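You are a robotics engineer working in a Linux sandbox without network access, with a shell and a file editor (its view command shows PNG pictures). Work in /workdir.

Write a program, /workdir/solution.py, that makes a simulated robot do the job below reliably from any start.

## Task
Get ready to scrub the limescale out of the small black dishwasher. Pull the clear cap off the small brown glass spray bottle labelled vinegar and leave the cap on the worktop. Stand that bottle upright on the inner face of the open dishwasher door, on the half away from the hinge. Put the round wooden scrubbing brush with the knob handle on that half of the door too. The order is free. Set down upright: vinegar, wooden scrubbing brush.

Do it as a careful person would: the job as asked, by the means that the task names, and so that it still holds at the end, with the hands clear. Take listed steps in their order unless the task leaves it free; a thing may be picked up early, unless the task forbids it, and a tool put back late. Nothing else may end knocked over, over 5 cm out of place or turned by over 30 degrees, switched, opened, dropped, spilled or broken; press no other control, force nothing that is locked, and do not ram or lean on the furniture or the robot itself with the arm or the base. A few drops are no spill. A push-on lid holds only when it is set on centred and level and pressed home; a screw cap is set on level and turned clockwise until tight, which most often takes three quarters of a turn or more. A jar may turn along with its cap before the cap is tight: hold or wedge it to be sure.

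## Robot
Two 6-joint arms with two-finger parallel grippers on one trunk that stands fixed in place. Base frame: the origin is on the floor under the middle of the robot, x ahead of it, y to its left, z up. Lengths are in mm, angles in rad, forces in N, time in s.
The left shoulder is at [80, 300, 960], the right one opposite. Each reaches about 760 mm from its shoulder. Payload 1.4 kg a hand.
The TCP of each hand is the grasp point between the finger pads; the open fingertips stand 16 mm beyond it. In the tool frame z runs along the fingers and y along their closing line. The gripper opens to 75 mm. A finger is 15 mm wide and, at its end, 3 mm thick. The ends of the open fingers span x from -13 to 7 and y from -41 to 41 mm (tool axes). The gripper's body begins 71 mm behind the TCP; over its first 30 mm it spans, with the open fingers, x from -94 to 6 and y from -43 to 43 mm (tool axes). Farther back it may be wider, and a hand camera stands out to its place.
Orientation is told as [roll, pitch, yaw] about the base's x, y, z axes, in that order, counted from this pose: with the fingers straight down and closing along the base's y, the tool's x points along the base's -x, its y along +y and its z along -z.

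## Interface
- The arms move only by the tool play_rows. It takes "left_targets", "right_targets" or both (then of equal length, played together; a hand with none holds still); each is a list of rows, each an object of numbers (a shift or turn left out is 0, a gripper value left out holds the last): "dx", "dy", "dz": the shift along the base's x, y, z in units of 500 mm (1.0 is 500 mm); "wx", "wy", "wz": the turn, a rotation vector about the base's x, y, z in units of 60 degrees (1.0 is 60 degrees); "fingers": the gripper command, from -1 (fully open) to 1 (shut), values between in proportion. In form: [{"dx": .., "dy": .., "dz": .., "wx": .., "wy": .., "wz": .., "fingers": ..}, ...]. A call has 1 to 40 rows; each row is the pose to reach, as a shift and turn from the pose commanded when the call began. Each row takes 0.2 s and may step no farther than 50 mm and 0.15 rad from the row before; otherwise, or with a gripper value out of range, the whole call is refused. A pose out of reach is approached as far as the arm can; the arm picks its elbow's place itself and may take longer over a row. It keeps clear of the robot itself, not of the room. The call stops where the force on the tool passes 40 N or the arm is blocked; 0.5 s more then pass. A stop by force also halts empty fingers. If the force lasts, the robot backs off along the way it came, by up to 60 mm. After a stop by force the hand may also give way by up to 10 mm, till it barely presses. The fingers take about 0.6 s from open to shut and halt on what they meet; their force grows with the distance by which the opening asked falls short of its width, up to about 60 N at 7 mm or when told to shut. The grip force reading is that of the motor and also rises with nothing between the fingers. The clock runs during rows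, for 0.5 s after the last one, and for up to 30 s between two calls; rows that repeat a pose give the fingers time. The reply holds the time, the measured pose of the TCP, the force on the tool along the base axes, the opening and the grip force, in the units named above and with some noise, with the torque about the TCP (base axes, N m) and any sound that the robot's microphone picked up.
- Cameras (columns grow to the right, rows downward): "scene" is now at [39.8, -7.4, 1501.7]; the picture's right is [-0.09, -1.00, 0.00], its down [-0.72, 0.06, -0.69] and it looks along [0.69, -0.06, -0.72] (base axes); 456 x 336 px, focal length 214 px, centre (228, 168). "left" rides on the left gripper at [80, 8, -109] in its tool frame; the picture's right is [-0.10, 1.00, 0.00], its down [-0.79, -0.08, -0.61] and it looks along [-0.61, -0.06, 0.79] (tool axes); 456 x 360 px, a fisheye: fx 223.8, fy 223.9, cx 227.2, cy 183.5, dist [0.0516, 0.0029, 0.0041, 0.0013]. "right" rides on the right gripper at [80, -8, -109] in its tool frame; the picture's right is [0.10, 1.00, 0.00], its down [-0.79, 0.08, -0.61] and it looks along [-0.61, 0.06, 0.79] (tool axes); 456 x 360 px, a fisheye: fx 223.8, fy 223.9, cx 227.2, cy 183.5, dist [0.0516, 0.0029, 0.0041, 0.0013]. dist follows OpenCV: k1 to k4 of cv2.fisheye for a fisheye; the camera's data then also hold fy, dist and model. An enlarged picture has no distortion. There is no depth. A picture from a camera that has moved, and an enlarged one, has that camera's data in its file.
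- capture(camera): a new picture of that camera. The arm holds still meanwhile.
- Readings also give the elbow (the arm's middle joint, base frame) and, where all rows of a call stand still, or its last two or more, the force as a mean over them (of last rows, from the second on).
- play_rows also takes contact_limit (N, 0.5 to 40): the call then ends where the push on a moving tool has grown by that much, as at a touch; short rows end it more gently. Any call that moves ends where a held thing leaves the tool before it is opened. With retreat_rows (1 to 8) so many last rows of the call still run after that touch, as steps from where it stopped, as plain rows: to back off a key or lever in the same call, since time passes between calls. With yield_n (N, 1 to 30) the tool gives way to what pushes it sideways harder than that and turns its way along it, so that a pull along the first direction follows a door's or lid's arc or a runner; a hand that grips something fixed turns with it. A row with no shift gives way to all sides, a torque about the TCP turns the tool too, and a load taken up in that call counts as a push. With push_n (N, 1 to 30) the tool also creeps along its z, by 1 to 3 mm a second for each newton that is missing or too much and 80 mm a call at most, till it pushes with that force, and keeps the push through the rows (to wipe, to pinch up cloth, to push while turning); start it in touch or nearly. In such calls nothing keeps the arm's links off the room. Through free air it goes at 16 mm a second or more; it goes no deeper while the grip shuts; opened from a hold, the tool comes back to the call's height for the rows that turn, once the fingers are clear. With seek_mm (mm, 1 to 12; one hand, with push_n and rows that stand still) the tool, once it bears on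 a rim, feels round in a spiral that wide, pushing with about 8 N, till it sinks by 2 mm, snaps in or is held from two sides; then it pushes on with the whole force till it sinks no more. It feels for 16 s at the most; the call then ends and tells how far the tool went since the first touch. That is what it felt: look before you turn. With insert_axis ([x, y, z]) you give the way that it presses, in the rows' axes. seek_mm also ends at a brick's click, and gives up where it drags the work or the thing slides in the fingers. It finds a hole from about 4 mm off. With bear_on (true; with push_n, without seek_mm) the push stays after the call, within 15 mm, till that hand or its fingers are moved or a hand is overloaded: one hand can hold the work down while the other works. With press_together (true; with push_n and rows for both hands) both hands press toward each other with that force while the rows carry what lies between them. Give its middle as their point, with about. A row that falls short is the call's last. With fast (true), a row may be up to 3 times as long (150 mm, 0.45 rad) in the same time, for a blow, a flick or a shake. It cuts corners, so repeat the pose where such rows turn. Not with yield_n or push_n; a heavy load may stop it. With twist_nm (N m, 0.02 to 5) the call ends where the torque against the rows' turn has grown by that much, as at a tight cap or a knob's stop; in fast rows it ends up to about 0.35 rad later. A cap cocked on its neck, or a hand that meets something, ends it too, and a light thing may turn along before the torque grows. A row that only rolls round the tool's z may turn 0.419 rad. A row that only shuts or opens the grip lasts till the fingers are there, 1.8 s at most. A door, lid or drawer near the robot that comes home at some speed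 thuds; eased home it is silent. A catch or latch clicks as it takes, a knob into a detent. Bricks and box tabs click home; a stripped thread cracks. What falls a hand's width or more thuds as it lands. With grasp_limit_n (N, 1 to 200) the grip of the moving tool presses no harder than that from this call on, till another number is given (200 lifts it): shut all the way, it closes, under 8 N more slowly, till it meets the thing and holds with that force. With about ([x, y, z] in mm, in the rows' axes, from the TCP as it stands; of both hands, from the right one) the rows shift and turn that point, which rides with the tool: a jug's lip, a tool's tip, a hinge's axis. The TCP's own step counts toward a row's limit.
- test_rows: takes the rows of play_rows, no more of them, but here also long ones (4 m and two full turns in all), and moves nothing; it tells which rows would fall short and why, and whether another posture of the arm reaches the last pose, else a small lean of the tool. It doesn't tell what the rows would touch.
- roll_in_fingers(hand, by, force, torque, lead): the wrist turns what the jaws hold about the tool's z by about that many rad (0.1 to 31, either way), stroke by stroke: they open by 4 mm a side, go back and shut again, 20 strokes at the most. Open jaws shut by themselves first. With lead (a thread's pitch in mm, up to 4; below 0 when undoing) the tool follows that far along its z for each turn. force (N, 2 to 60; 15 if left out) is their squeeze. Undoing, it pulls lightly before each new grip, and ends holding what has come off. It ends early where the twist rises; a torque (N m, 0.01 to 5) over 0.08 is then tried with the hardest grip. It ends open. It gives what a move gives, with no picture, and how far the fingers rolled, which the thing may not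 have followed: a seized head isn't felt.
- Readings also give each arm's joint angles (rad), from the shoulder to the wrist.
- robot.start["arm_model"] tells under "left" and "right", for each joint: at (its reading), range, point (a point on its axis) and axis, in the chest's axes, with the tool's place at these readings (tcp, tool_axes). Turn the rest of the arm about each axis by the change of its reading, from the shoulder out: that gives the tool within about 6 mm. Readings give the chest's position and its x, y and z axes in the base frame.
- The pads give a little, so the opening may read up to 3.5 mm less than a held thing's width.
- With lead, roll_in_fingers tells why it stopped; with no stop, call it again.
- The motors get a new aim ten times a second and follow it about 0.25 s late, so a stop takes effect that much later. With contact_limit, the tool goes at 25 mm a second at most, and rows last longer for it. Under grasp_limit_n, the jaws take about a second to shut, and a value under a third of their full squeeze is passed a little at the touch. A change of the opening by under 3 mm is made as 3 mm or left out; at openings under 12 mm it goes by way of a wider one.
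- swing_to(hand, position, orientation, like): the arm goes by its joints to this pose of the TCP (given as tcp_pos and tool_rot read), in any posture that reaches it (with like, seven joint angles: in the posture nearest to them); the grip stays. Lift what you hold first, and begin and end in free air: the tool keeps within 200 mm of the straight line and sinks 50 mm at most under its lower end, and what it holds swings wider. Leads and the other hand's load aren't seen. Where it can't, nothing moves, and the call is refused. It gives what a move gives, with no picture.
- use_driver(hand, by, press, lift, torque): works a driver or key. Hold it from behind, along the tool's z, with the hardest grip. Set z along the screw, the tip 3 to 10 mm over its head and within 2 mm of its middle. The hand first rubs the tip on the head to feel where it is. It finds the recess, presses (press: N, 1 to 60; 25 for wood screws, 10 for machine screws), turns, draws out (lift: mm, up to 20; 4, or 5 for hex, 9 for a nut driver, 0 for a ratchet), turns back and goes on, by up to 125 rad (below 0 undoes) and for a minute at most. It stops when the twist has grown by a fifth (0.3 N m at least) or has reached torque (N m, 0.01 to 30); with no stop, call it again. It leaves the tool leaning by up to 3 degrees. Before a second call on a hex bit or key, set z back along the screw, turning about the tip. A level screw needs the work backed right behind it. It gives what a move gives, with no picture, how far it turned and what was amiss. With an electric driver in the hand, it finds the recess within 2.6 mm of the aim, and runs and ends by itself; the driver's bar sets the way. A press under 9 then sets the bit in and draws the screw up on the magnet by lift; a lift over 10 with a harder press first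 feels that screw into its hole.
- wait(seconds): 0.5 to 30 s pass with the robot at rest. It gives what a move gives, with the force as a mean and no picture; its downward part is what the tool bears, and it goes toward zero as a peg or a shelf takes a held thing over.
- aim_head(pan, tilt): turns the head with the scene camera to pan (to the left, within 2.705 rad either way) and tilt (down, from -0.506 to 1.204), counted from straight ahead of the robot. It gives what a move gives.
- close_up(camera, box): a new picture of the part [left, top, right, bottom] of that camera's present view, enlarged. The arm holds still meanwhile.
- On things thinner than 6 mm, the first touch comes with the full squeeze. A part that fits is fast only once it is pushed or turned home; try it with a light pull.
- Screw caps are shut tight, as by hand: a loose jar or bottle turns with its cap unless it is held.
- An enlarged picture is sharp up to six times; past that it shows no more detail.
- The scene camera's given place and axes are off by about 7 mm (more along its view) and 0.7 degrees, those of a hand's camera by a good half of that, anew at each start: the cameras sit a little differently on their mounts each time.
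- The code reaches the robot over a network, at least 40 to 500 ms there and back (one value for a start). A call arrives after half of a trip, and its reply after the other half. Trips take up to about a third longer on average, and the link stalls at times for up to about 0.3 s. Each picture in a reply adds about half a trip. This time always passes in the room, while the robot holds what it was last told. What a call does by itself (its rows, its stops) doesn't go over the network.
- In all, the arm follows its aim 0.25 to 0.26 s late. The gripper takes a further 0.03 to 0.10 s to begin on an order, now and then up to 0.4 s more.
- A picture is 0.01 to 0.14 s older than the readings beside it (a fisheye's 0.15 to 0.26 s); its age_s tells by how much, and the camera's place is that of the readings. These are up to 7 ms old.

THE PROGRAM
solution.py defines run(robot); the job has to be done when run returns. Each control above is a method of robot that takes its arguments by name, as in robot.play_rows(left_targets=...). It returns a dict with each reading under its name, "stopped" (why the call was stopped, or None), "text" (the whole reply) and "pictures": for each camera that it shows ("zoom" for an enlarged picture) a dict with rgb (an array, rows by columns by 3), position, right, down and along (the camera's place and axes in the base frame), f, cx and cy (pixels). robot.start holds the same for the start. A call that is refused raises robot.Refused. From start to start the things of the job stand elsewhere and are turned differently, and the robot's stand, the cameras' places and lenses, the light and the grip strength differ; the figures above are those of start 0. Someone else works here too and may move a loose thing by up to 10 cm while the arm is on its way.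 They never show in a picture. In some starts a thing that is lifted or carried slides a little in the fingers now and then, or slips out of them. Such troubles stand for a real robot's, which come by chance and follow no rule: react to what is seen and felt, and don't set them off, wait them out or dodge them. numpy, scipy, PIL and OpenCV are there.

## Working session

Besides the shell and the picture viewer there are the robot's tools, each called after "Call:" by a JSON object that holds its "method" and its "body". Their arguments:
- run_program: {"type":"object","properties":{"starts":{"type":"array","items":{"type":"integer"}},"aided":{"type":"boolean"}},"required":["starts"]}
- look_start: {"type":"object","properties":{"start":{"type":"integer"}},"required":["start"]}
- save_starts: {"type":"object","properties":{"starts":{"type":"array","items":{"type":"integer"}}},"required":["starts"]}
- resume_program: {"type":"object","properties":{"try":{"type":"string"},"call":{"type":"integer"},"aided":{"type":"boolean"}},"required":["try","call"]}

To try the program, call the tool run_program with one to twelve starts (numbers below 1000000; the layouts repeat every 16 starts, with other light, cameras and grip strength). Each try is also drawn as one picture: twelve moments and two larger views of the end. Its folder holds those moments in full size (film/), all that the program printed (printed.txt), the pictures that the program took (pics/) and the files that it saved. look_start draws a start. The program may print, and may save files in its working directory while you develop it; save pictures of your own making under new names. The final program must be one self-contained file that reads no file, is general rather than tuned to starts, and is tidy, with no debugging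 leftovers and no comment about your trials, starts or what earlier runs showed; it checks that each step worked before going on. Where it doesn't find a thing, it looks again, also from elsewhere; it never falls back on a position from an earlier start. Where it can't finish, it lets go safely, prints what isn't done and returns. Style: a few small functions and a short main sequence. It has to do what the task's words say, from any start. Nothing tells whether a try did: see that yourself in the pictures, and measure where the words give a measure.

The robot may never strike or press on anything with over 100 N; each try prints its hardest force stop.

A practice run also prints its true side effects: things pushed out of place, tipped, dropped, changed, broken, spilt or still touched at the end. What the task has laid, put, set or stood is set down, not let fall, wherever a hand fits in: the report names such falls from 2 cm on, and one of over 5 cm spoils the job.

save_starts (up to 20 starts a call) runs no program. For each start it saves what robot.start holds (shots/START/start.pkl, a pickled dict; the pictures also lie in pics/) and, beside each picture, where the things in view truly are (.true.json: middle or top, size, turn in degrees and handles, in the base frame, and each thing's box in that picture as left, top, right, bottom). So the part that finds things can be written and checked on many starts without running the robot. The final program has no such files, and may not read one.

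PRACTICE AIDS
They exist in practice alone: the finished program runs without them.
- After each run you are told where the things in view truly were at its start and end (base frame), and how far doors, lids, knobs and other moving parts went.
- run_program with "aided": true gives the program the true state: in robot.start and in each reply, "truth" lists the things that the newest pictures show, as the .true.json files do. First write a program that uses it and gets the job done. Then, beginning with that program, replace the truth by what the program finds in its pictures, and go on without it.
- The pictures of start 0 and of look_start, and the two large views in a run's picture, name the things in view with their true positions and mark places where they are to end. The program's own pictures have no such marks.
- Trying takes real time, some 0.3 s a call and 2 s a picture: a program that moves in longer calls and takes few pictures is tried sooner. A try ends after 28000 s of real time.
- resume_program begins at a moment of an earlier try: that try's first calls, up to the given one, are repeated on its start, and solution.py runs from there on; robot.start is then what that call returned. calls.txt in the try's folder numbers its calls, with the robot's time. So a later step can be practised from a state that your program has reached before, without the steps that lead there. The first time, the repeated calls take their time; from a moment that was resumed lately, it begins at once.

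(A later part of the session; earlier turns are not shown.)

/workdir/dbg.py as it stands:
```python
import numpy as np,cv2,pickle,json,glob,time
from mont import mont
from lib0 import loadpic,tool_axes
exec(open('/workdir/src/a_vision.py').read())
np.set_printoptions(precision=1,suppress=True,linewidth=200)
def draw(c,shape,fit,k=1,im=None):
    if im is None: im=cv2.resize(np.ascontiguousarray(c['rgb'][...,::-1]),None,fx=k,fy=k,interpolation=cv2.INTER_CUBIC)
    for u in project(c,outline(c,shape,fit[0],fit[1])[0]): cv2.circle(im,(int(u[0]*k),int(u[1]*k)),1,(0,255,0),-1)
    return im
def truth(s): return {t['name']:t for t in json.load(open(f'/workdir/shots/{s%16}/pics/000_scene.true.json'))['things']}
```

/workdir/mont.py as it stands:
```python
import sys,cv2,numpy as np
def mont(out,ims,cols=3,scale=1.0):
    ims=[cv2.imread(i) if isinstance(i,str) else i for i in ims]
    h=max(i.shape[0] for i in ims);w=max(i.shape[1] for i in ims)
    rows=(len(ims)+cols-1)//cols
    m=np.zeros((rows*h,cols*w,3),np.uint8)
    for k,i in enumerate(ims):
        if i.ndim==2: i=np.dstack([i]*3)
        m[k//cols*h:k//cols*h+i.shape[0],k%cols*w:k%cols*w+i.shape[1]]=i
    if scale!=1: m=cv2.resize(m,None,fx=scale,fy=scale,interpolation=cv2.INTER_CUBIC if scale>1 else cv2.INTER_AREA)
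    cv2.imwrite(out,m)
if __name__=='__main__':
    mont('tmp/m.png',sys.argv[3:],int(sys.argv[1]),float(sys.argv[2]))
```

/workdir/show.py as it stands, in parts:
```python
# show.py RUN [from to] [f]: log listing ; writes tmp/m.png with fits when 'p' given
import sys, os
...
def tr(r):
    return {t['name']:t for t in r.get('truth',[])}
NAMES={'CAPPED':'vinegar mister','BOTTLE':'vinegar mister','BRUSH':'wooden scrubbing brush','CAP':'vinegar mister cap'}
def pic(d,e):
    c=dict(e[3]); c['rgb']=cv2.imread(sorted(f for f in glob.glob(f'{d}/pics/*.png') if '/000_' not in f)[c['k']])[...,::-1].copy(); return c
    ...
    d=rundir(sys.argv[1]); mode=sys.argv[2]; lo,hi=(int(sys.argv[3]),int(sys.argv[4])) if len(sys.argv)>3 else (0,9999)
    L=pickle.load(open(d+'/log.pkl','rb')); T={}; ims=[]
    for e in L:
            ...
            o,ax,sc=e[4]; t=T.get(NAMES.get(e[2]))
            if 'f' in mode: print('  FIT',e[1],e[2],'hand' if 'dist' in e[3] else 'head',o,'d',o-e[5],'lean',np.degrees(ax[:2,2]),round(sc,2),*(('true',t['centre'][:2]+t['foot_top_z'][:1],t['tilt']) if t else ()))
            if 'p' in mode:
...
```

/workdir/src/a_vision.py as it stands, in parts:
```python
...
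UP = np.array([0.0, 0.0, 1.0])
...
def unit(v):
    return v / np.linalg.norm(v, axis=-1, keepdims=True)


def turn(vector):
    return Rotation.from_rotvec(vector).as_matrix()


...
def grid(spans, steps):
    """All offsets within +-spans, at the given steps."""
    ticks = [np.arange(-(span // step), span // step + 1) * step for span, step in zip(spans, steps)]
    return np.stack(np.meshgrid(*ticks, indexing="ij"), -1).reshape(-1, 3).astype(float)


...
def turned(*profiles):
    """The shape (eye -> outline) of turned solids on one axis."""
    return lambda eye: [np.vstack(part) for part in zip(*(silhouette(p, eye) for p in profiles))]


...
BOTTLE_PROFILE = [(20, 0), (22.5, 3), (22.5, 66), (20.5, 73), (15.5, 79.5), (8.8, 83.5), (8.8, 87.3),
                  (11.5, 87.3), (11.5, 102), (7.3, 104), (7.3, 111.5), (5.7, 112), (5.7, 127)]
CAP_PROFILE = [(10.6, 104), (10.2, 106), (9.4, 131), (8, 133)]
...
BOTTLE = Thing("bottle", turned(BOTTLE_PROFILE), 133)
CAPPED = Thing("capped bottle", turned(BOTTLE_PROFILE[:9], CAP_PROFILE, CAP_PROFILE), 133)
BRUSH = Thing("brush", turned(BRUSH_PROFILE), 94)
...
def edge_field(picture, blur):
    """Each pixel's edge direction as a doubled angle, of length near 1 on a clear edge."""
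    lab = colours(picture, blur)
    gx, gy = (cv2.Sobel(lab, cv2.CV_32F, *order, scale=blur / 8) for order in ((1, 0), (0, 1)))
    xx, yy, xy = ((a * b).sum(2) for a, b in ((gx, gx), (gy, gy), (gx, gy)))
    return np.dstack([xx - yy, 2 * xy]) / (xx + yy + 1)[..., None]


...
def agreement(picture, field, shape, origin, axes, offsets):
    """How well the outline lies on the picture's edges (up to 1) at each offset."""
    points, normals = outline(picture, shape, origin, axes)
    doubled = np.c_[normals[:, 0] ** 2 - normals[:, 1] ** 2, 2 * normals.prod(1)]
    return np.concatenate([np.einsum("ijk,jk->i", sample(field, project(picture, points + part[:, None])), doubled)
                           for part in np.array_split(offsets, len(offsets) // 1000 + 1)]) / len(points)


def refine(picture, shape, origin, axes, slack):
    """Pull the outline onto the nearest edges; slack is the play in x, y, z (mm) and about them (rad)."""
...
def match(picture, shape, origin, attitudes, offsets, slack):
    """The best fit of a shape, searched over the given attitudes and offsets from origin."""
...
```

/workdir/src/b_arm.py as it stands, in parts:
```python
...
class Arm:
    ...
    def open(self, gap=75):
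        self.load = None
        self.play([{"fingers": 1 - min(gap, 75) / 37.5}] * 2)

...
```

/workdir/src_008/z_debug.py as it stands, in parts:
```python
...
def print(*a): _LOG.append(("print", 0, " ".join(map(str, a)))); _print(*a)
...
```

```bash
cd /workdir && cat > trb.py <<'E'
# trb.py RUNPREFIX [nfits] : fits before each trouble
from show import *
ims=[]; nf=int(sys.argv[2]) if len(sys.argv)>2 else 1
for d in sorted(glob.glob(f'/workdir/runs/{sys.argv[1]}*')):
    L=pickle.load(open(d+'/log.pkl','rb')); fits=[]; T={}; cnt=0
    for e in L:
        if e[0]=='call': T.update(tr(e[4]))
        if e[0]=='fit': fits.append((e,T.get(NAMES.get(e[2]))))
        if e[0]=='print' and cnt<3 and fits:
            cnt+=1; print(d[-8:],e[2])
            for f,t in fits[-nf:]:
                o,ax,sc=f[4]
                print('   ',f[1],f[2],o,'d',o-f[5],'lean',np.degrees(ax[:2,2]),round(sc,2),*((t['centre'][:2]+t['foot_top_z'][:1],t['tilt']) if t else ()))
                c=pic(d,f); sh=globals()[f[2]]; im=draw(c,getattr(sh,'shape',sh),f[4])
                if 'dist' in c: im=np.ascontiguousarray(im[::-1,::-1])
                cv2.putText(im,f'{d.split("start")[1]}:{f[1]} {sc:.2f}',(5,20),0,.6,(0,255,255),2); ims.append(im)
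            fits=[]
if ims: mont('tmp/m.png',ims,4 if len(ims)<=12 else 6,1 if len(ims)<=12 else .7)
E
python3 trb.py 013 2
```

```text
3_start1 Trouble: the brush is not where the right hand expected it
    24 BRUSH [ 594.7 -140.6  882.7] d [-13.8   6.4  12.7] lean [-1.4 -1.7] 0.72 [600.0, -150.0, 860.0] 0
    26 BRUSH [ 648.6 -154.1  882. ] d [ 53.9 -13.5  -0.7] lean [-0.3 -1.7] 0.82 [675.0, -169.0, 860.0] 1
_start15 Trouble: the bottle is not where the left hand expected it
    91 BOTTLE [ 275.5  -86.2 1050.2] d [ -3.3 -45.7  10.5] lean [-2.9  2.1] 0.64 [282.0, -43.0, 1028.0] 3
    95 BOTTLE [ 272.8  -52.7 1047.5] d [-2.7 33.5 -2.7] lean [-2.1  4.6] 0.63 [282.0, -43.0, 1028.0] 3
_start15 Trouble: the bottle is not where the left hand expected it
    103 BOTTLE [ 275.5  -78.  1060. ] d [ -5.1 -37.   24.7] lean [-3.4 -2.4] 0.69 [283.0, -39.0, 1033.0] 1
    106 BOTTLE [ 274.7  -51.3 1052.9] d [-0.9 26.7 -7.1] lean [-2.   5.6] 0.7 [283.0, -39.0, 1033.0] 1
_start15 Trouble: the bottle is not where the left hand expected it
    113 BOTTLE [ 275.8  -80.9 1058.1] d [ -5.2 -39.1  22.3] lean [-2.6 -2.1] 0.66 [283.0, -39.0, 1033.0] 1
    116 BOTTLE [ 274.5  -51.  1052.5] d [-1.3 29.9 -5.6] lean [-1.8  5.3] 0.69 [283.0, -39.0, 1033.0] 1
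3_start6 Trouble: the brush is not where the right hand expected it
    25 BRUSH [ 595.2 -197.6  885.1] d [ 7.4 -1.3 -3.4] lean [-1.3 -0.4] 0.79 [600.0, -200.0, 860.0] 0
    27 BRUSH [ 596.3 -161.7  872.6] d [  1.1  35.8 -12.5] lean [-1.7 -8.5] 0.53 [650.0, -157.0, 860.0] 0
3_start7 Trouble: the bottle is not where the right hand expected it
    72 BOTTLE [ 628.2 -137.2  860. ] d [ 0.3 -0.9  0. ] lean [0. 0.] 0.86 [626.0, -129.0, 860.0] 0
    75 BOTTLE [ 584.  -159.9  905.9] d [-43.9 -23.6  35.9] lean [ 3.1 -1.5] 0.5 [626.0, -129.0, 860.0] 0
3_start7 Trouble: the bottle is not where the right hand expected it
    90 BOTTLE [ 627.9 -137.1  860. ] d [ 0.2 -0.7  0. ] lean [0. 0.] 0.86 [626.0, -129.0, 860.0] 0
    92 BOTTLE [ 586.9 -157.9  907.4] d [-40.8 -21.5  37.4] lean [ 1.8 -4.3] 0.49 [626.0, -129.0, 860.0] 0
3_start7 Trouble: the bottle is not where the right hand expected it
    110 BOTTLE [ 585.3 -158.9  906.2] d [-42.2 -22.6  36.2] lean [ 2.6 -1.3] 0.51 [626.0, -129.0, 860.0] 0
    113 BOTTLE [ 703.7 -150.5  907.1] d [118.3   8.4   0.9] lean [-0.5 -2.1] 0.57 [626.0, -129.0, 860.0] 0
3_start9 Trouble: the bottle is not where the left hand expected it
    91 BOTTLE [ 267.6  -81.6 1054.9] d [ -9.4 -41.5  15.4] lean [ 1.1 -2.6] 0.63 [271.0, -42.0, 1043.0] 1
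    94 BOTTLE [ 273.4 -119.8 1055.4] d [  5.9 -38.1   0.4] lean [2.6 5.8] 0.56 [271.0, -42.0, 1043.0] 1
```

View /workdir/tmp/m.png

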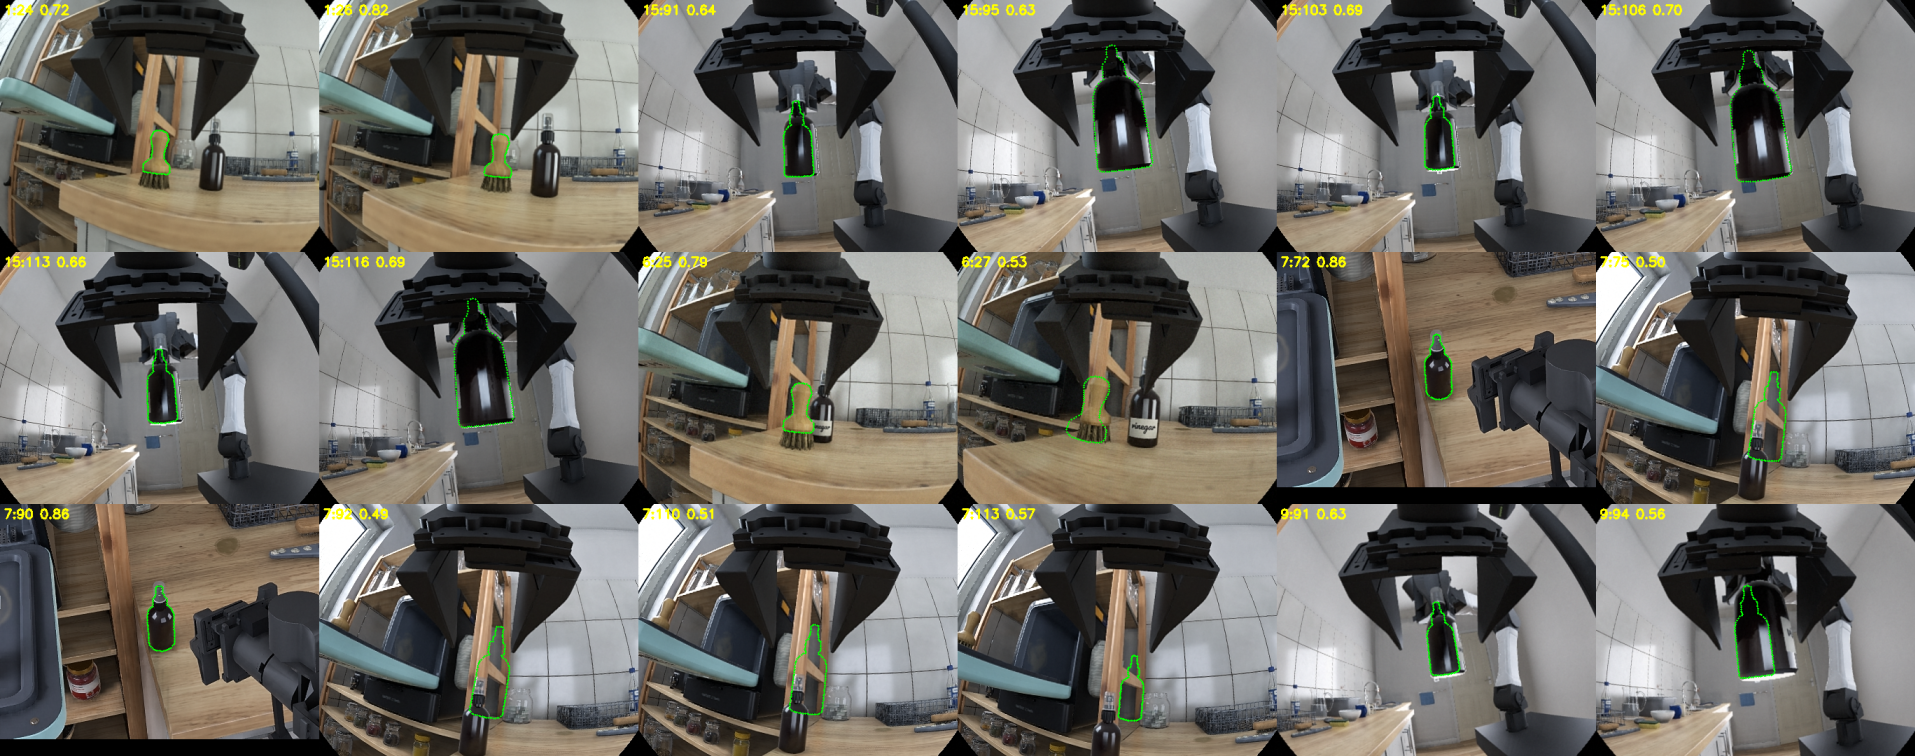

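```bash
cd /workdir && nproc && cat > mkset.py <<'E'
# dataset of hand-camera looks in close_in with a reference place
from show import *
out=[]
for d in sorted(sum((glob.glob(f'/workdir/runs/{p}*') for p in sys.argv[1:]),[])):
    L=pickle.load(open(d+'/log.pkl','rb')); T={}; rows=[]; off={}
    for e in L:
        if e[0]=='call':
            T.update(tr(e[4])); last=e
            if 'shut' in e[5] and rows: r=rows[-1]; off[r['key']]=r['mid']-r['true']
        if e[0]=='fit' and 'dist' in e[3] and e[2] in('BOTTLE','BRUSH','CAPPED') and ('grasp' in last[5]):
            t=T[NAMES[e[2]]]; h=47 if e[2]=='BRUSH' else 55
            kind='brush' if e[2]=='BRUSH' else 'cap' if 'uncap' in last[5] else 'over' if 'hand_over' in last[5] else 'pick'
            rows.append(dict(run=d.split('/')[-1],call=e[1],key=kind,pic=pic(d,e),prior=e[5],true=np.array(t['centre']),h=h,mid=e[4][0]+e[4][1][:,2]*h,score=e[4][2]))
    for r in rows:
        if r['key'] not in off: off[r['key']]=[x for x in rows if x['key']==r['key']][-1]['mid']-[x for x in rows if x['key']==r['key']][-1]['true']
        r['ref']=r['true']+off[r['key']]; out.append(r)
    print(d.split('/')[-1],{k:v.round() for k,v in off.items()})
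pickle.dump(out,open('tmp/set.pkl','wb')); print(len(out))
E
python3 mkset.py 009 011 013
cat > ev.py <<'E'
from dbg import *
import sys
from multiprocessing import Pool
S=pickle.load(open('tmp/set.pkl','rb'))
def without(shape,lo,hi,keep=0):
    def f(eye):
        p,t=shape(eye); m=(p[:,2]<lo)|(p[:,2]>hi)
        if keep: m|=np.arange(len(p))%keep==0
        return p[m],t[m]
    return f
ONE=turned(BOTTLE_PROFILE[:9],CAP_PROFILE)
V={'bottle':BOTTLE.shape,'nolabel':without(BOTTLE.shape,11,52),'cap1':without(ONE,11,52),'both':without(turned(BOTTLE_PROFILE,CAP_PROFILE),11,52),'capped':without(CAPPED.shape,11,52)}
VB={'brush':BRUSH.shape}
def one(a):
    i,name=a; r=S[i]; c=r['pic']; shape={**V,**VB}[name]; cv2.setNumThreads(1)
    foot=r['ref']-r['h']*UP
    ray=r['ref']-c['position']; view,side=unit(ray),unit(np.cross(ray,UP)); D=np.linalg.norm(ray); step=2.5*D/c['f']
    w=np.clip(D-130,30,90)
    offs=grid((w,min(w,50),w),[step,step,D/25])@[side,np.cross(side,view),view]
    at=[turn(view*x) for x in np.radians([-8,-4,0,4,8])]
    near=np.linalg.norm(offs,axis=1)<18
    sl=[10,10,10,.04,.04,0]
    g=match(c,shape,foot,at,offs[near],sl); gm=g.origin+g.axes[:,2]*r['h']
    far=np.linalg.norm(offs+r['ref']-gm,axis=1)>25
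    b=match(c,shape,foot,at,offs[far],sl); bm=b.origin+b.axes[:,2]*r['h']
    return g.score,(gm-r['ref'])@view,b.score if np.linalg.norm(bm-gm)>15 else 0,g,b
if __name__=='__main__':
  with Pool(4) as P:
    for key,names in (('brush',VB),('pick',['bottle','nolabel','cap1','both']),('over',V),('cap',['cap1','both','capped'])):
        idx=[i for i,r in enumerate(S) if r['key']==key]
        for n in names:
            R=np.array([x[:3] for x in P.map(one,[(i,n) for i in idx])])
            print(key,n,len(idx),'true',(np.percentile(R[:,0],[0,10,50])*100).round(),'false',(np.percentile(R[:,2],[90,100])*100).round(),'margin',(np.sort(R[:,0]-R[:,2])[:4]*100).round(),'along sd',R[:,1].std().round(1),flush=True)
E
time python3 ev.py
```

```text
2
009_start1 {'brush': array([-6.,  0., 15.]), 'pick': array([ 0., -1., 14.]), 'over': array([-14.,  -9.,  19.])}
009_start10 {'brush': array([ 1., -1.,  7.]), 'pick': array([ 5., -1., 10.]), 'over': array([ 4., -6.,  2.])}
009_start3 {'pick': array([ 2., -0., 16.]), 'over': array([-16.,   0.,  21.]), 'brush': array([-67.,   3.,   2.])}
011_start1 {'brush': array([-4., -1., 14.]), 'pick': array([-0., -1., 14.]), 'over': array([-14.,  -7.,  19.]), 'cap': array([-5.,  8.,  8.])}
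011_start10 {'brush': array([ 2., -1.,  7.]), 'pick': array([ 6., -5.,  9.]), 'over': array([ 4., -4.,  0.]), 'cap': array([7., 8., 3.])}
011_start3 {'brush': array([-2.,  1., 17.]), 'pick': array([ 1., -2., 17.]), 'over': array([-16.,   6.,  23.]), 'cap': array([-0., 10.,  7.])}
013_start1 {'pick': array([-0., -1., 14.]), 'over': array([-11., -10.,  18.]), 'cap': array([-4., 11.,  8.]), 'brush': array([-4., -2., 15.])}
013_start12 {'brush': array([-3., -1., 18.]), 'pick': array([-1., -4., 20.]), 'over': array([11.,  3., -7.]), 'cap': array([ 8., 14.,  9.])}
013_start15 {'brush': array([ 4., -2., -4.]), 'pick': array([ 5., -2., -5.]), 'over': array([-11.,  -7.,  18.])}
013_start6 {'pick': array([-3.,  1., 19.]), 'over': array([ -8., -10.,  18.]), 'cap': array([-2., 15., 10.]), 'brush': array([-4., -0., 20.])}
013_start7 {'brush': array([ 11.,  -2., -18.]), 'pick': array([ 10.,  -3., -20.]), 'over': array([-8., -4., 13.]), 'cap': array([  2., -10., -10.])}
013_start9 {'brush': array([ 6.,  3., -7.]), 'pick': array([ 7.,  5., -7.]), 'over': array([-1., -9.,  9.]), 'cap': array([ 4., -3., -7.])}
196
brush brush 56 true [46. 75. 80.] false [65. 85.] margin [-40. -30.  10.  12.] along sd 3.2
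pick bottle 54 true [55. 68. 77.] false [61. 63.] margin [ 8.  9. 10. 11.] along sd 2.0
pick nolabel 54 true [52. 64. 76.] false [55. 56.] margin [ 9. 10. 12. 13.] along sd 1.8
pick cap1 54 true [48. 62. 72.] false [52. 67.] margin [-6.  7.  9.  9.] along sd 2.5
pick both 54 true [58. 62. 70.] false [47. 61.] margin [ 7. 13. 14. 16.] along sd 1.1
over bottle 59 true [57. 62. 68.] false [66. 72.] margin [-4. -4. -2. -2.] along sd 4.1
over nolabel 59 true [53. 59. 64.] false [60. 62.] margin [-4.  2.  2.  3.] along sd 4.4
over cap1 59 true [45. 51. 61.] false [51. 55.] margin [4. 5. 6. 6.] along sd 4.3
over both 59 true [42. 50. 56.] false [51. 56.] margin [3. 4. 4. 4.] along sd 4.4
over capped 59 true [40. 43. 52.] false [49. 57.] margin [2. 2. 2. 4.] along sd 5.1
cap cap1 27 true [61. 63. 67.] false [56. 66.] margin [ 5.  9. 10. 13.] along sd 4.1
cap both 27 true [55. 62. 66.] false [47. 54.] margin [ 9.  9. 16. 21.] along sd 2.5
Still running in the background as job /tmp/bash_jobs.1000/34b036027c63 (pid 2757).
```

```bash
cd /workdir && kill -- -$(cat /tmp/bash_jobs.1000/34b036027c63/pid) 2>/dev/null; cat > ev1.py <<'E'
import os; os.environ['OMP_NUM_THREADS']=os.environ['OPENBLAS_NUM_THREADS']='1'
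from ev import *
def cands(a):
    i,name=a; r=S[i]; c=r['pic']; shape={**V,**VB}[name]; cv2.setNumThreads(1)
    foot=r['ref']-r['h']*UP
    ray=r['ref']-c['position']; view,side=unit(ray),unit(np.cross(ray,UP)); D=np.linalg.norm(ray); step=2.5*D/c['f']
    w=np.clip(D-130,30,90)
    offs=grid((w,min(w,50),w),[step,step,D/25])@[side,np.cross(side,view),view]
    at=[turn(view*x) for x in np.radians([-5,0,5])]
    F=edge_field(c,1.6); sc=np.array([agreement(c,F,shape,foot,a,offs) for a in at]); out=[]
    for k in range(5):
        a,j=np.unravel_index(sc.argmax(),sc.shape); rough=sc[a,j]
        out.append((rough,tuple(refine(c,shape,foot+offs[j],at[a],[10,10,10,.04,.04,0]))))
        sc[:,np.linalg.norm(offs-offs[j],axis=1)<20]=-1
    return out
if __name__=='__main__':
    jobs=[(i,n) for i,r in enumerate(S) for n in (['brush'] if r['key']=='brush' else ['both']) if (r['run'],r['key'])!=('009_start3','brush')]
    with Pool(2) as P: pickle.dump(dict(zip(jobs,P.map(cands,jobs))),open('tmp/cands.pkl','wb'))
E
time python3 ev1.py
cat > ev2.py <<'E'
from ev import *
C=pickle.load(open('tmp/cands.pkl','rb'))
def fld(c,blur,nms,k=5,eps=1,gamma=1):
    lab=cv2.cvtColor((np.float32(c["rgb"])/255)**gamma,cv2.COLOR_RGB2Lab); lab=cv2.GaussianBlur(lab*np.float32([1,1.5,1.5]),(0,0),blur)
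    gx,gy=(cv2.Sobel(lab,cv2.CV_32F,*o,scale=blur/8) for o in((1,0),(0,1)))
    xx,yy,xy=((a*b).sum(2) for a,b in((gx,gx),(gy,gy),(gx,gy))); e=xx+yy
    m=cv2.dilate(e,np.ones((k,k)))
    return np.dstack([xx-yy,2*xy])/(e**(1-nms)*m**nms+eps)[...,None]
for nm,kw in dict(now=(1,0),half=(1,.5),half3=(1,.5,3),full3=(1,1,3),h7=(.7,.5),n7=(.7,0),eps4=(1,.5,5,4),eps03=(1,.5,5,.3),gam=(1,.5,5,1,.6)).items():
    R={}
    for (i,n),cs in C.items():
        r=S[i]; F=fld(r['pic'],*kw); shape={**V,**VB}[n]; g=b=0
        for rough,(o,ax,_) in cs:
            s=agreement(r['pic'],F,shape,o,ax,np.zeros((1,3)))[0]; d=o+ax[:,2]*r['h']-r['ref']
            view=unit(r['ref']-r['pic']['position'])
            if abs(d@view)<12 and np.linalg.norm(d)<25: g=max(g,s)
            elif np.linalg.norm(d)>18: b=max(b,s)
        R.setdefault(r['key'],[]).append((g,b))
    for k,v in R.items():
        v=np.array(v); f=lambda x:(x*100).round().astype(int)
        print(nm,k,'miss',(v[:,0]==0).sum(),end=' '); v=v[v[:,0]>0]
        print('true',f(np.percentile(v[:,0],[0,10,50])),'false',f(np.percentile(v[:,1],[90,100])),'ratio',f(np.sort(v[:,1]/v[:,0])[::-1][:4]))
E
time python3 ev2.py
```

```text
now brush miss 1 true [73 76 81] false [63 69] ratio [87 84 80 79]
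now pick miss 0 true [57 61 69] false [50 61] ratio [90 82 79 78]
now over miss 0 true [41 49 56] false [50 56] ratio [96 92 91 90]
now cap miss 0 true [46 61 66] false [48 50] ratio [88 76 74 72]
half brush miss 1 true [61 63 69] false [52 57] ratio [86 82 79 78]
half pick miss 0 true [47 50 59] false [38 48] ratio [87 76 75 72]
half over miss 0 true [34 41 48] false [41 45] ratio [89 86 86 86]
half cap miss 0 true [38 52 56] false [37 39] ratio [79 72 68 67]
half3 brush miss 1 true [65 68 73] false [55 61] ratio [87 82 79 78]
half3 pick miss 0 true [50 53 62] false [41 52] ratio [88 79 75 73]
half3 over miss 0 true [35 43 50] false [43 48] ratio [89 86 85 85]
half3 cap miss 0 true [41 55 59] false [40 42] ratio [80 73 68 67]
full3 brush miss 1 true [59 61 65] false [48 55] ratio [87 81 79 78]
full3 pick miss 0 true [44 48 55] false [35 45] ratio [86 75 73 72]
full3 over miss 0 true [31 37 45] false [40 43] ratio [86 86 85 84]
full3 cap miss 0 true [37 49 54] false [35 36] ratio [75 71 66 66]
h7 brush miss 1 true [58 61 66] false [48 52] ratio [82 77 76 76]
h7 pick miss 0 true [44 48 57] false [36 45] ratio [84 73 72 71]
h7 over miss 0 true [32 39 46] false [40 45] ratio [86 86 86 85]
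h7 cap miss 0 true [37 50 55] false [35 37] ratio [73 71 67 66]
n7 brush miss 1 true [72 74 80] false [59 67] ratio [81 79 79 77]
n7 pick miss 0 true [55 60 69] false [47 59] ratio [87 79 76 75]
n7 over miss 0 true [40 48 54] false [49 55] ratio [91 91 90 89]
n7 cap miss 0 true [45 60 65] false [46 47] ratio [83 74 71 70]
eps4 brush miss 1 true [55 59 66] false [46 52] ratio [78 77 76 76]
eps4 pick miss 0 true [42 47 55] false [34 46] ratio [87 77 75 74]
eps4 over miss 0 true [33 40 45] false [40 44] ratio [91 88 87 87]
eps4 cap miss 0 true [36 47 51] false [34 36] ratio [73 71 70 69]
eps03 brush miss 1 true [62 64 70] false [53 61] ratio [90 86 81 81]
eps03 pick miss 0 true [48 51 59] false [39 48] ratio [87 76 75 72]
eps03 over miss 0 true [34 40 48] false [42 46] ratio [89 85 85 85]
eps03 cap miss 0 true [39 53 58] false [39 41] ratio [84 71 69 67]
gam brush miss 1 true [58 59 67] false [50 54] ratio [82 81 79 79]
gam pick miss 0 true [46 49 58] false [37 48] ratio [87 76 72 72]
gam over miss 0 true [34 40 46] false [41 45] ratio [91 89 87 87]
gam cap miss 0 true [39 52 58] false [38 40] ratio [79 70 67 67]
real	1m50.642s
user	3m34.862s
sys	0m4.047s

real	0m35.699s
user	0m34.490s
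sys	0m2.652s
```

```bash
cd /workdir && cat > stat.py <<'E'
# per-run summary of touch-downs, pulls and slides
from show import *
for d in sorted(sum((glob.glob(f'/workdir/runs/{p}*') for p in sys.argv[1:]),[])):
    L=[e for e in pickle.load(open(d+'/log.pkl','rb')) if e[0]=='call']; print(d.split('/')[-1]); z=[]; T={}; n=0; prev=None
    for e in L:
        r=e[4]; T.update(tr(r))
        if e[2]!='play_rows': continue
        side='left' if 'left_targets' in e[3] else 'right'
        if 'touch_down' in e[5]:
            if not z: z=[prev[side+'_tcp_pos'][2]]
            z.append(r[side+'_tcp_pos'][2]); g=r[side+'_finger_gap']
            t=tr(r).get(NAMES['BOTTLE' if g>38 else 'BRUSH' if g>25 else 'CAP'])
        elif z:
            print('  ',side[0],g,' '.join(f'{x:.0f}' for x in -np.diff(z)),'|',(t['foot_top_z'][0],t['tilt']) if t else ''); z=[]
        if 'pull_apart' in e[5]:
            n+=1
            if r.get('heard'): print('   pull',n,r['heard'],'F',prev['left_ft_force'][2],'L',r['left_tcp_pos'],r['left_finger_gap'],r['right_finger_gap'])
        elif r.get('heard') or r['stopped'] or any('reach' in k for k in r): print('  ',e[1],e[5][-4:-1],r.get('heard'),r['stopped'],[str(v)[:60] for k,v in r.items() if 'reach' in k])
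        prev=r
E
mv stat.py stats.py; python3 stats.py 013
cat > ev3.py <<'E'
from show import *
from ev import V
exec(open('ev2.py').read().split('for nm')[0].split('\n',2)[2])
R={}
for d in sorted(sum((glob.glob(f'/workdir/runs/{p}*') for p in sys.argv[1:]),[])):
    for e in pickle.load(open(d+'/log.pkl','rb')):
        if e[0]=='call': last=e
        if e[0]=='fit' and 'grasp' not in last[5]:
            c=pic(d,e); sh=globals()[e[2]]; sh=V['nolabel'] if e[2]=='BOTTLE' else getattr(sh,'shape',sh)
            k=(e[2],'hand' if 'dist' in c else 'door' if e[4][0][2]>1000 else 'top',last[3].get('camera'))
            R.setdefault(k,[]).append(agreement(c,fld(c,.8,.5),sh,*e[4][:2],np.zeros((1,3)))[0])
for k,v in R.items(): print(k,len(v),(np.sort(v)[:6]*100).round(),round(np.median(v)*100))
E
python3 ev3.py 009 011 013
```

```text
013_start1
   pull 6 pop F 6.4 L [257.0, -7.2, 1006.1] 43.0 20.5
   r 20.3 4 4 4 4 4 5 4 3 4 3 -0 0 0 -0 | (860.0, 4)
   l 43.0 4 4 2 3 4 0 0 0 -0 | (1007.0, 3)
   r 29.3 1 13 6 3 1 -0 0 | (1008.0, 9)
013_start12
   r 29.3 7 9 2 -0 0 0 | (1009.0, 5)
   103 ['close_in', 'settle', 'shift'] None None ['row 1 (row 1: joint 4 at its end (1 is at the shoulder); sho']
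   105 ['close_in', 'settle', 'shift'] None None ['row 1 (row 1: joint 4 at its end (1 is at the shoulder); sho']
   pull 4 pop F 3.5 L [268.0, -22.4, 1035.3] 43.3 20.9
   120 ['advance', 'uncap', 'shift'] None None ['row 3 (row 3: joint 4 at its end (1 is at the shoulder); sho']
   r 19.4 5 4 4 4 2 5 4 5 2 0 -0 -0 | (860.0, 2)
   l 43.3 4 3 4 3 2 4 3 2 4 4 5 3 4 4 3 0 -0 -0 -0 | (1007.0, 9)
013_start15
   r 29.6 -1 6 9 5 7 4 7 2 -1 -1 0 | (1010.0, 10)
   r 21.1 5 3 6 3 4 4 4 4 5 3 4 4 2 -0 0 -0 | (964.0, 2)
013_start6
   79 ['close_in', 'settle', 'shift'] None None ['row 1 (row 1: joint 4 at its end (1 is at the shoulder); sho']
   80 ['close_in', 'settle', 'shift'] None None ['row 1 (row 1: joint 4 at its end (1 is at the shoulder); sho']
   88 ['uncap', 'grasp', 'shut'] pop None []
   r 19.5 0 6 1 4 4 4 4 4 0 0 0 -1 | (860.0, 4)
   l 43.6 4 3 4 4 5 3 4 1 0 -0 -0 | (1008.0, 3)
   r 29.3 12 11 1 0 0 -13 | (1022.0, 1)
013_start7
   r 29.2 6 2 5 2 5 4 4 4 4 6 3 4 4 4 3 1 0 0 -0 | (1008.0, 2)
   pull 5 pop F 7.1 L [259.6, -13.2, 1001.5] 43.7 20.7
   r 20.7 4 4 4 5 3 4 4 4 4 3 5 4 4 4 2 0 0 -0 | (861.0, 4)
   l 43.3 4 5 3 4 3 3 4 3 1 0 0 -0 | (1006.0, 7)
013_start9
   r 29.2 2 8 7 7 6 4 6 1 -1 -1 0 | (1013.0, 11)
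   pull 5 pop F 7.3 L [263.4, -10.4, 1004.5] 42.2 20.7
   r 20.7 6 3 5 3 4 4 3 4 5 4 4 3 4 4 0 0 0 -0 | (860.0, 5)
   l 42.2 5 3 3 3 3 3 3 2 2 5 4 3 4 0 -0 -0 -0 | (1008.0, 1)
('OPEN_FINGERS', 'hand', 'right') 12 [90. 91. 91. 91. 91. 91.] 92
('OPEN_FINGERS', 'hand', 'left') 12 [71. 73. 73. 74. 75. 77.] 78
('DOOR', 'door', 'scene') 12 [30. 30. 32. 32. 32. 35.] 39
('BRUSH', 'top', 'scene') 30 [37. 38. 44. 53. 54. 56.] 63
('BOTTLE', 'top', 'scene') 43 [48. 52. 52. 55. 56. 59.] 70
('BRUSH', 'hand', 'right') 16 [56. 58. 61. 62. 62. 62.] 64
('BRUSH', 'door', 'scene') 18 [59. 60. 66. 66. 67. 67.] 71
('BOTTLE', 'hand', 'right') 21 [33. 36. 36. 37. 37. 38.] 48
('CAP', 'hand', 'right') 13 [51. 53. 54. 58. 67. 67.] 71
('CAP', 'top', 'scene') 10 [72. 75. 80. 80. 82. 82.] 82
('BOTTLE', 'hand', 'left') 13 [22. 27. 29. 29. 29. 30.] 40
('BOTTLE', 'door', 'scene') 9 [41. 44. 45. 46. 52. 52.] 52
```

```bash
cd /workdir && cat src/a_vision.py
```

```text
"""Uncap the vinegar mister and stand it and the scrubbing brush on the open dishwasher door.

Things are found by fitting their known outlines to the edges in a picture: roughly with the
head camera, then with a hand's camera relative to its own fingers. The right hand fetches both
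things. The left hand takes the bottle over, holds it while the right pulls the cap, and sets it
down. Lengths are in mm; headings and dips (fingers below the horizontal) are in degrees.
"""
from collections import namedtuple

import cv2
import numpy as np
from scipy.optimize import least_squares
from scipy.spatial.distance import cdist
from scipy.spatial.transform import Rotation

UP = np.array([0.0, 0.0, 1.0])
LEVEL = np.eye(3)
FINGERS_DOWN = np.diag([-1.0, 1.0, -1.0])
WORKTOP_Z, DOOR_Z = 860.0, 1008.0

Fit = namedtuple("Fit", "origin axes score")
SURE, CLEAR, FAINT = 0.62, 0.5, 0.35  # the least scores in a wide search, near an expected place, and in a hand


class Trouble(Exception):
    """A step did not work."""


# ---------------------------------------------------------------- geometry and outlines

def unit(v):
    return v / np.linalg.norm(v, axis=-1, keepdims=True)


def turn(vector):
    return Rotation.from_rotvec(vector).as_matrix()


def azimuth(vector):
    return np.arctan2(vector[1], vector[0])


def grid(spans, steps):
    """All offsets within +-spans, at the given steps."""
    ticks = [np.arange(-(span // step), span // step + 1) * step for span, step in zip(spans, steps)]
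    return np.stack(np.meshgrid(*ticks, indexing="ij"), -1).reshape(-1, 3).astype(float)


def silhouette(profile, eye):
    """Points and tangents of the outline of a turned solid [(radius, height)], seen from eye."""
    angle = np.linspace(0, 2 * np.pi, 48, endpoint=False)
    rays = np.array([np.c_[r * np.cos(angle), r * np.sin(angle), 0 * angle + h] for r, h in profile]) - eye
    view = unit(rays[[0, -1]].mean((0, 1)))
    side = unit(np.cross(view, UP))
    plane = np.array([side, np.cross(side, view)])
    depth = rays @ view
    scale = 8 * depth.mean()
    flat = rays @ plane.T / depth[..., None] * scale
    corner = flat.min((0, 1)) - 2
    pixels = np.round(flat - corner).astype(np.int32)
    mask = np.zeros(pixels.max((0, 1))[::-1] + 3, np.uint8)
    for rings in zip(pixels, pixels[1:]):
        cv2.fillConvexPoly(mask, cv2.convexHull(np.vstack(rings)), 1)
    line = cv2.findContours(mask, cv2.RETR_EXTERNAL, cv2.CHAIN_APPROX_NONE)[0][0][:, 0] + corner
    tangents = (np.roll(line, -6, 0) - np.roll(line, 6, 0))[::20] @ plane
    depths = depth.ravel()[cdist(line[::20], flat.reshape(-1, 2)).argmin(1)]
    return eye + (view + line[::20] @ plane / scale) * depths[:, None], unit(tangents)


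def turned(*profiles):
    """The shape (eye -> outline) of turned solids on one axis."""
    return lambda eye: [np.vstack(part) for part in zip(*(silhouette(p, eye) for p in profiles))]


def wire(step, *lines):
    """The shape (eye -> outline) of fixed polylines."""
    rows = []
    for line in map(np.array, lines):
        for a, b in zip(line, line[1:]):
            count = max(1, round(np.linalg.norm(b - a) / step))
            rows += [(a + (b - a) * (i + 0.5) / count, unit(b - a)) for i in range(count)]
    return lambda eye: np.array(rows).swapaxes(0, 1)


def rounded(x, y, half_x, half_y, radius):
    """A level rounded rectangle."""
    line = [(x + sx * (half_x - radius) + radius * np.cos(a), y + sy * (half_y - radius) + radius * np.sin(a), 0)
            for k, (sx, sy) in enumerate([(1, 1), (-1, 1), (-1, -1), (1, -1)])
            for a in np.linspace(k, k + 1, 7) * np.pi / 2]
    return line + line[:1]


FINGER = np.array([(5.7, 59.5, -45.4), (6.2, 48.7, -19.8), (5.9, 45.2, -10.6), (6.4, 40, 16),
                   (5.7, 37.6, 16), (-4.9, 37.7, 16.7), (-17.9, 37.7, 2.7), (-38.9, 39.1, -21.1)])
OPEN_FINGERS = wire(2.5, FINGER, FINGER * [1, -1, 1])
# The door's edge and window, about the middle of the flat part of its outer half.
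DOOR = wire(10, rounded(70, -3, 189, 166, 50), rounded(119, -33, 60, 60, 48))

BOTTLE_PROFILE = [(20, 0), (22.5, 3), (22.5, 66), (20.5, 73), (15.5, 79.5), (8.8, 83.5), (8.8, 87.3),
                  (11.5, 87.3), (11.5, 102), (7.3, 104), (7.3, 111.5), (5.7, 112), (5.7, 127)]
CAP_PROFILE = [(10.6, 104), (10.2, 106), (9.4, 131), (8, 133)]
BRUSH_PROFILE = [(21, 24), (22.5, 27.5), (22, 37), (10.7, 48), (10.2, 61), (15.3, 81.5), (12, 91.5), (7, 94)]

Thing = namedtuple("Thing", "name shape height")
BOTTLE = Thing("bottle", turned(BOTTLE_PROFILE), 133)
CAPPED = Thing("capped bottle", turned(BOTTLE_PROFILE[:9], CAP_PROFILE, CAP_PROFILE), 133)
BRUSH = Thing("brush", turned(BRUSH_PROFILE), 94)
CAP = Thing("cap", turned([(r, h - 104) for r, h in CAP_PROFILE]), 29)


# ---------------------------------------------------------------- fitting outlines to pictures

def camera_axes(picture):
    return np.c_[picture["right"], picture["down"], picture["along"]]


def project(picture, points):
    local = (points - picture["position"]) @ camera_axes(picture)
    if "dist" in picture:
        off_axis = np.linalg.norm(local[..., :2], axis=-1) + 1e-9
        angle = np.arctan2(off_axis, local[..., 2])
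        scale = angle * np.polyval([*picture["dist"][::-1], 1], angle ** 2) / off_axis
    else:
        scale = 1 / local[..., 2]
    focal = [picture["f"], picture.get("fy", picture["f"])]
    return local[..., :2] * scale[..., None] * focal + [picture["cx"], picture["cy"]]


def sample(image, pixels, border=cv2.BORDER_CONSTANT):
    return cv2.remap(image, np.float32(pixels - 0.5), None, cv2.INTER_LINEAR, borderMode=border)


def colours(picture, blur):
    lab = cv2.cvtColor(np.float32(picture["rgb"]) / 255, cv2.COLOR_RGB2Lab)
    return cv2.GaussianBlur(lab * np.float32([1, 1.5, 1.5]), (0, 0), blur)


def edge_field(picture, blur):
    """Each pixel's edge direction as a doubled angle, of length near 1 on a clear edge."""
    lab = colours(picture, blur)
    gx, gy = (cv2.Sobel(lab, cv2.CV_32F, *order, scale=blur / 8) for order in ((1, 0), (0, 1)))
    xx, yy, xy = ((a * b).sum(2) for a, b in ((gx, gx), (gy, gy), (gx, gy)))
    return np.dstack([xx - yy, 2 * xy]) / (xx + yy + 1)[..., None]


def outline(picture, shape, origin, axes):
    """A placed shape's outline points, and their normals in the picture."""
    points, tangents = shape((picture["position"] - origin) @ axes)
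    points = origin + points @ axes.T
    along = unit(project(picture, points + tangents @ axes.T) - project(picture, points))
    return points, along[:, ::-1] * [1, -1]


def agreement(picture, field, shape, origin, axes, offsets):
    """How well the outline lies on the picture's edges (up to 1) at each offset."""
    points, normals = outline(picture, shape, origin, axes)
    doubled = np.c_[normals[:, 0] ** 2 - normals[:, 1] ** 2, 2 * normals.prod(1)]
    return np.concatenate([np.einsum("ijk,jk->i", sample(field, project(picture, points + part[:, None])), doubled)
                           for part in np.array_split(offsets, len(offsets) // 1000 + 1)]) / len(points)


def refine(picture, shape, origin, axes, slack):
    """Pull the outline onto the nearest edges; slack is the play in x, y, z (mm) and about them (rad)."""
    lab, total = colours(picture, 0.7), np.zeros(6)
    for width in (5, 4, 3, 2, 2):
        points, normals = outline(picture, shape, origin, axes)
        across = np.arange(-width, width + 0.1, 0.2)
        lines = project(picture, points)[:, None] + normals[:, None] * across[:, None]
        inner, outer = (sample(lab, lines + s * normals[:, None], cv2.BORDER_REPLICATE) for s in (-0.8, 0.8))
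        contrast = np.linalg.norm(outer - inner, axis=-1) * np.exp(-0.3 * (across / width) ** 2)
        edges = lines[np.arange(len(lines)), contrast.argmax(1)]
        weight = np.minimum(contrast.max(1) / 6, 1) * ((edges > 2) & (edges + 2 < lab.shape[1::-1])).all(1)
        middle = points.mean(0)

        def moved(x, p):
            return (p - middle) @ turn((x * slack)[3:]).T + middle + (x * slack)[:3]

        def misfit(x):
            gap = ((project(picture, moved(x, points)) - edges) * normals).sum(1)
            return np.r_[2 * weight * gap / np.hypot(1, 2.5 * gap / width), total + x]

        x = least_squares(misfit, np.zeros(6), max_nfev=8).x
        origin, axes, total = moved(x, origin), turn((x * slack)[3:]) @ axes, total + x
    return Fit(origin, axes, agreement(picture, edge_field(picture, 1), shape, origin, axes, np.zeros((1, 3)))[0])


def match(picture, shape, origin, attitudes, offsets, slack):
    """The best fit of a shape, searched over the given attitudes and offsets from origin."""
    field, rough = edge_field(picture, 1.6), []
    for axes in attitudes:
        scores = agreement(picture, field, shape, origin, axes, offsets)
        rough.append(Fit(origin + offsets[scores.argmax()], axes, scores.max()))
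    rough.sort(key=lambda fit: -fit.score)
    return max((refine(picture, shape, fit.origin, fit.axes, slack) for fit in rough[:2]), key=lambda fit: fit.score)


def locate(picture, thing, foot, axes, span, lean=8):
    """A thing's place and lean, searched within span (across, up, along the view) of where it is expected."""
    ray = foot + axes[:, 2] * thing.height / 2 - picture["position"]
    view, side = unit(ray), unit(np.cross(ray, UP))
    step = 2.5 * np.linalg.norm(ray) / picture["f"]
    offsets = grid(span, [step, step, np.linalg.norm(ray) / 25]) @ [side, np.cross(side, view), view]
    attitudes = [turn(view * angle) @ axes for angle in np.radians(np.arange(-lean, lean + 1, 4))]
    return match(picture, thing.shape, foot, attitudes, offsets, [10, 10, 10, 0.005 * lean, 0.005 * lean, 0])
```

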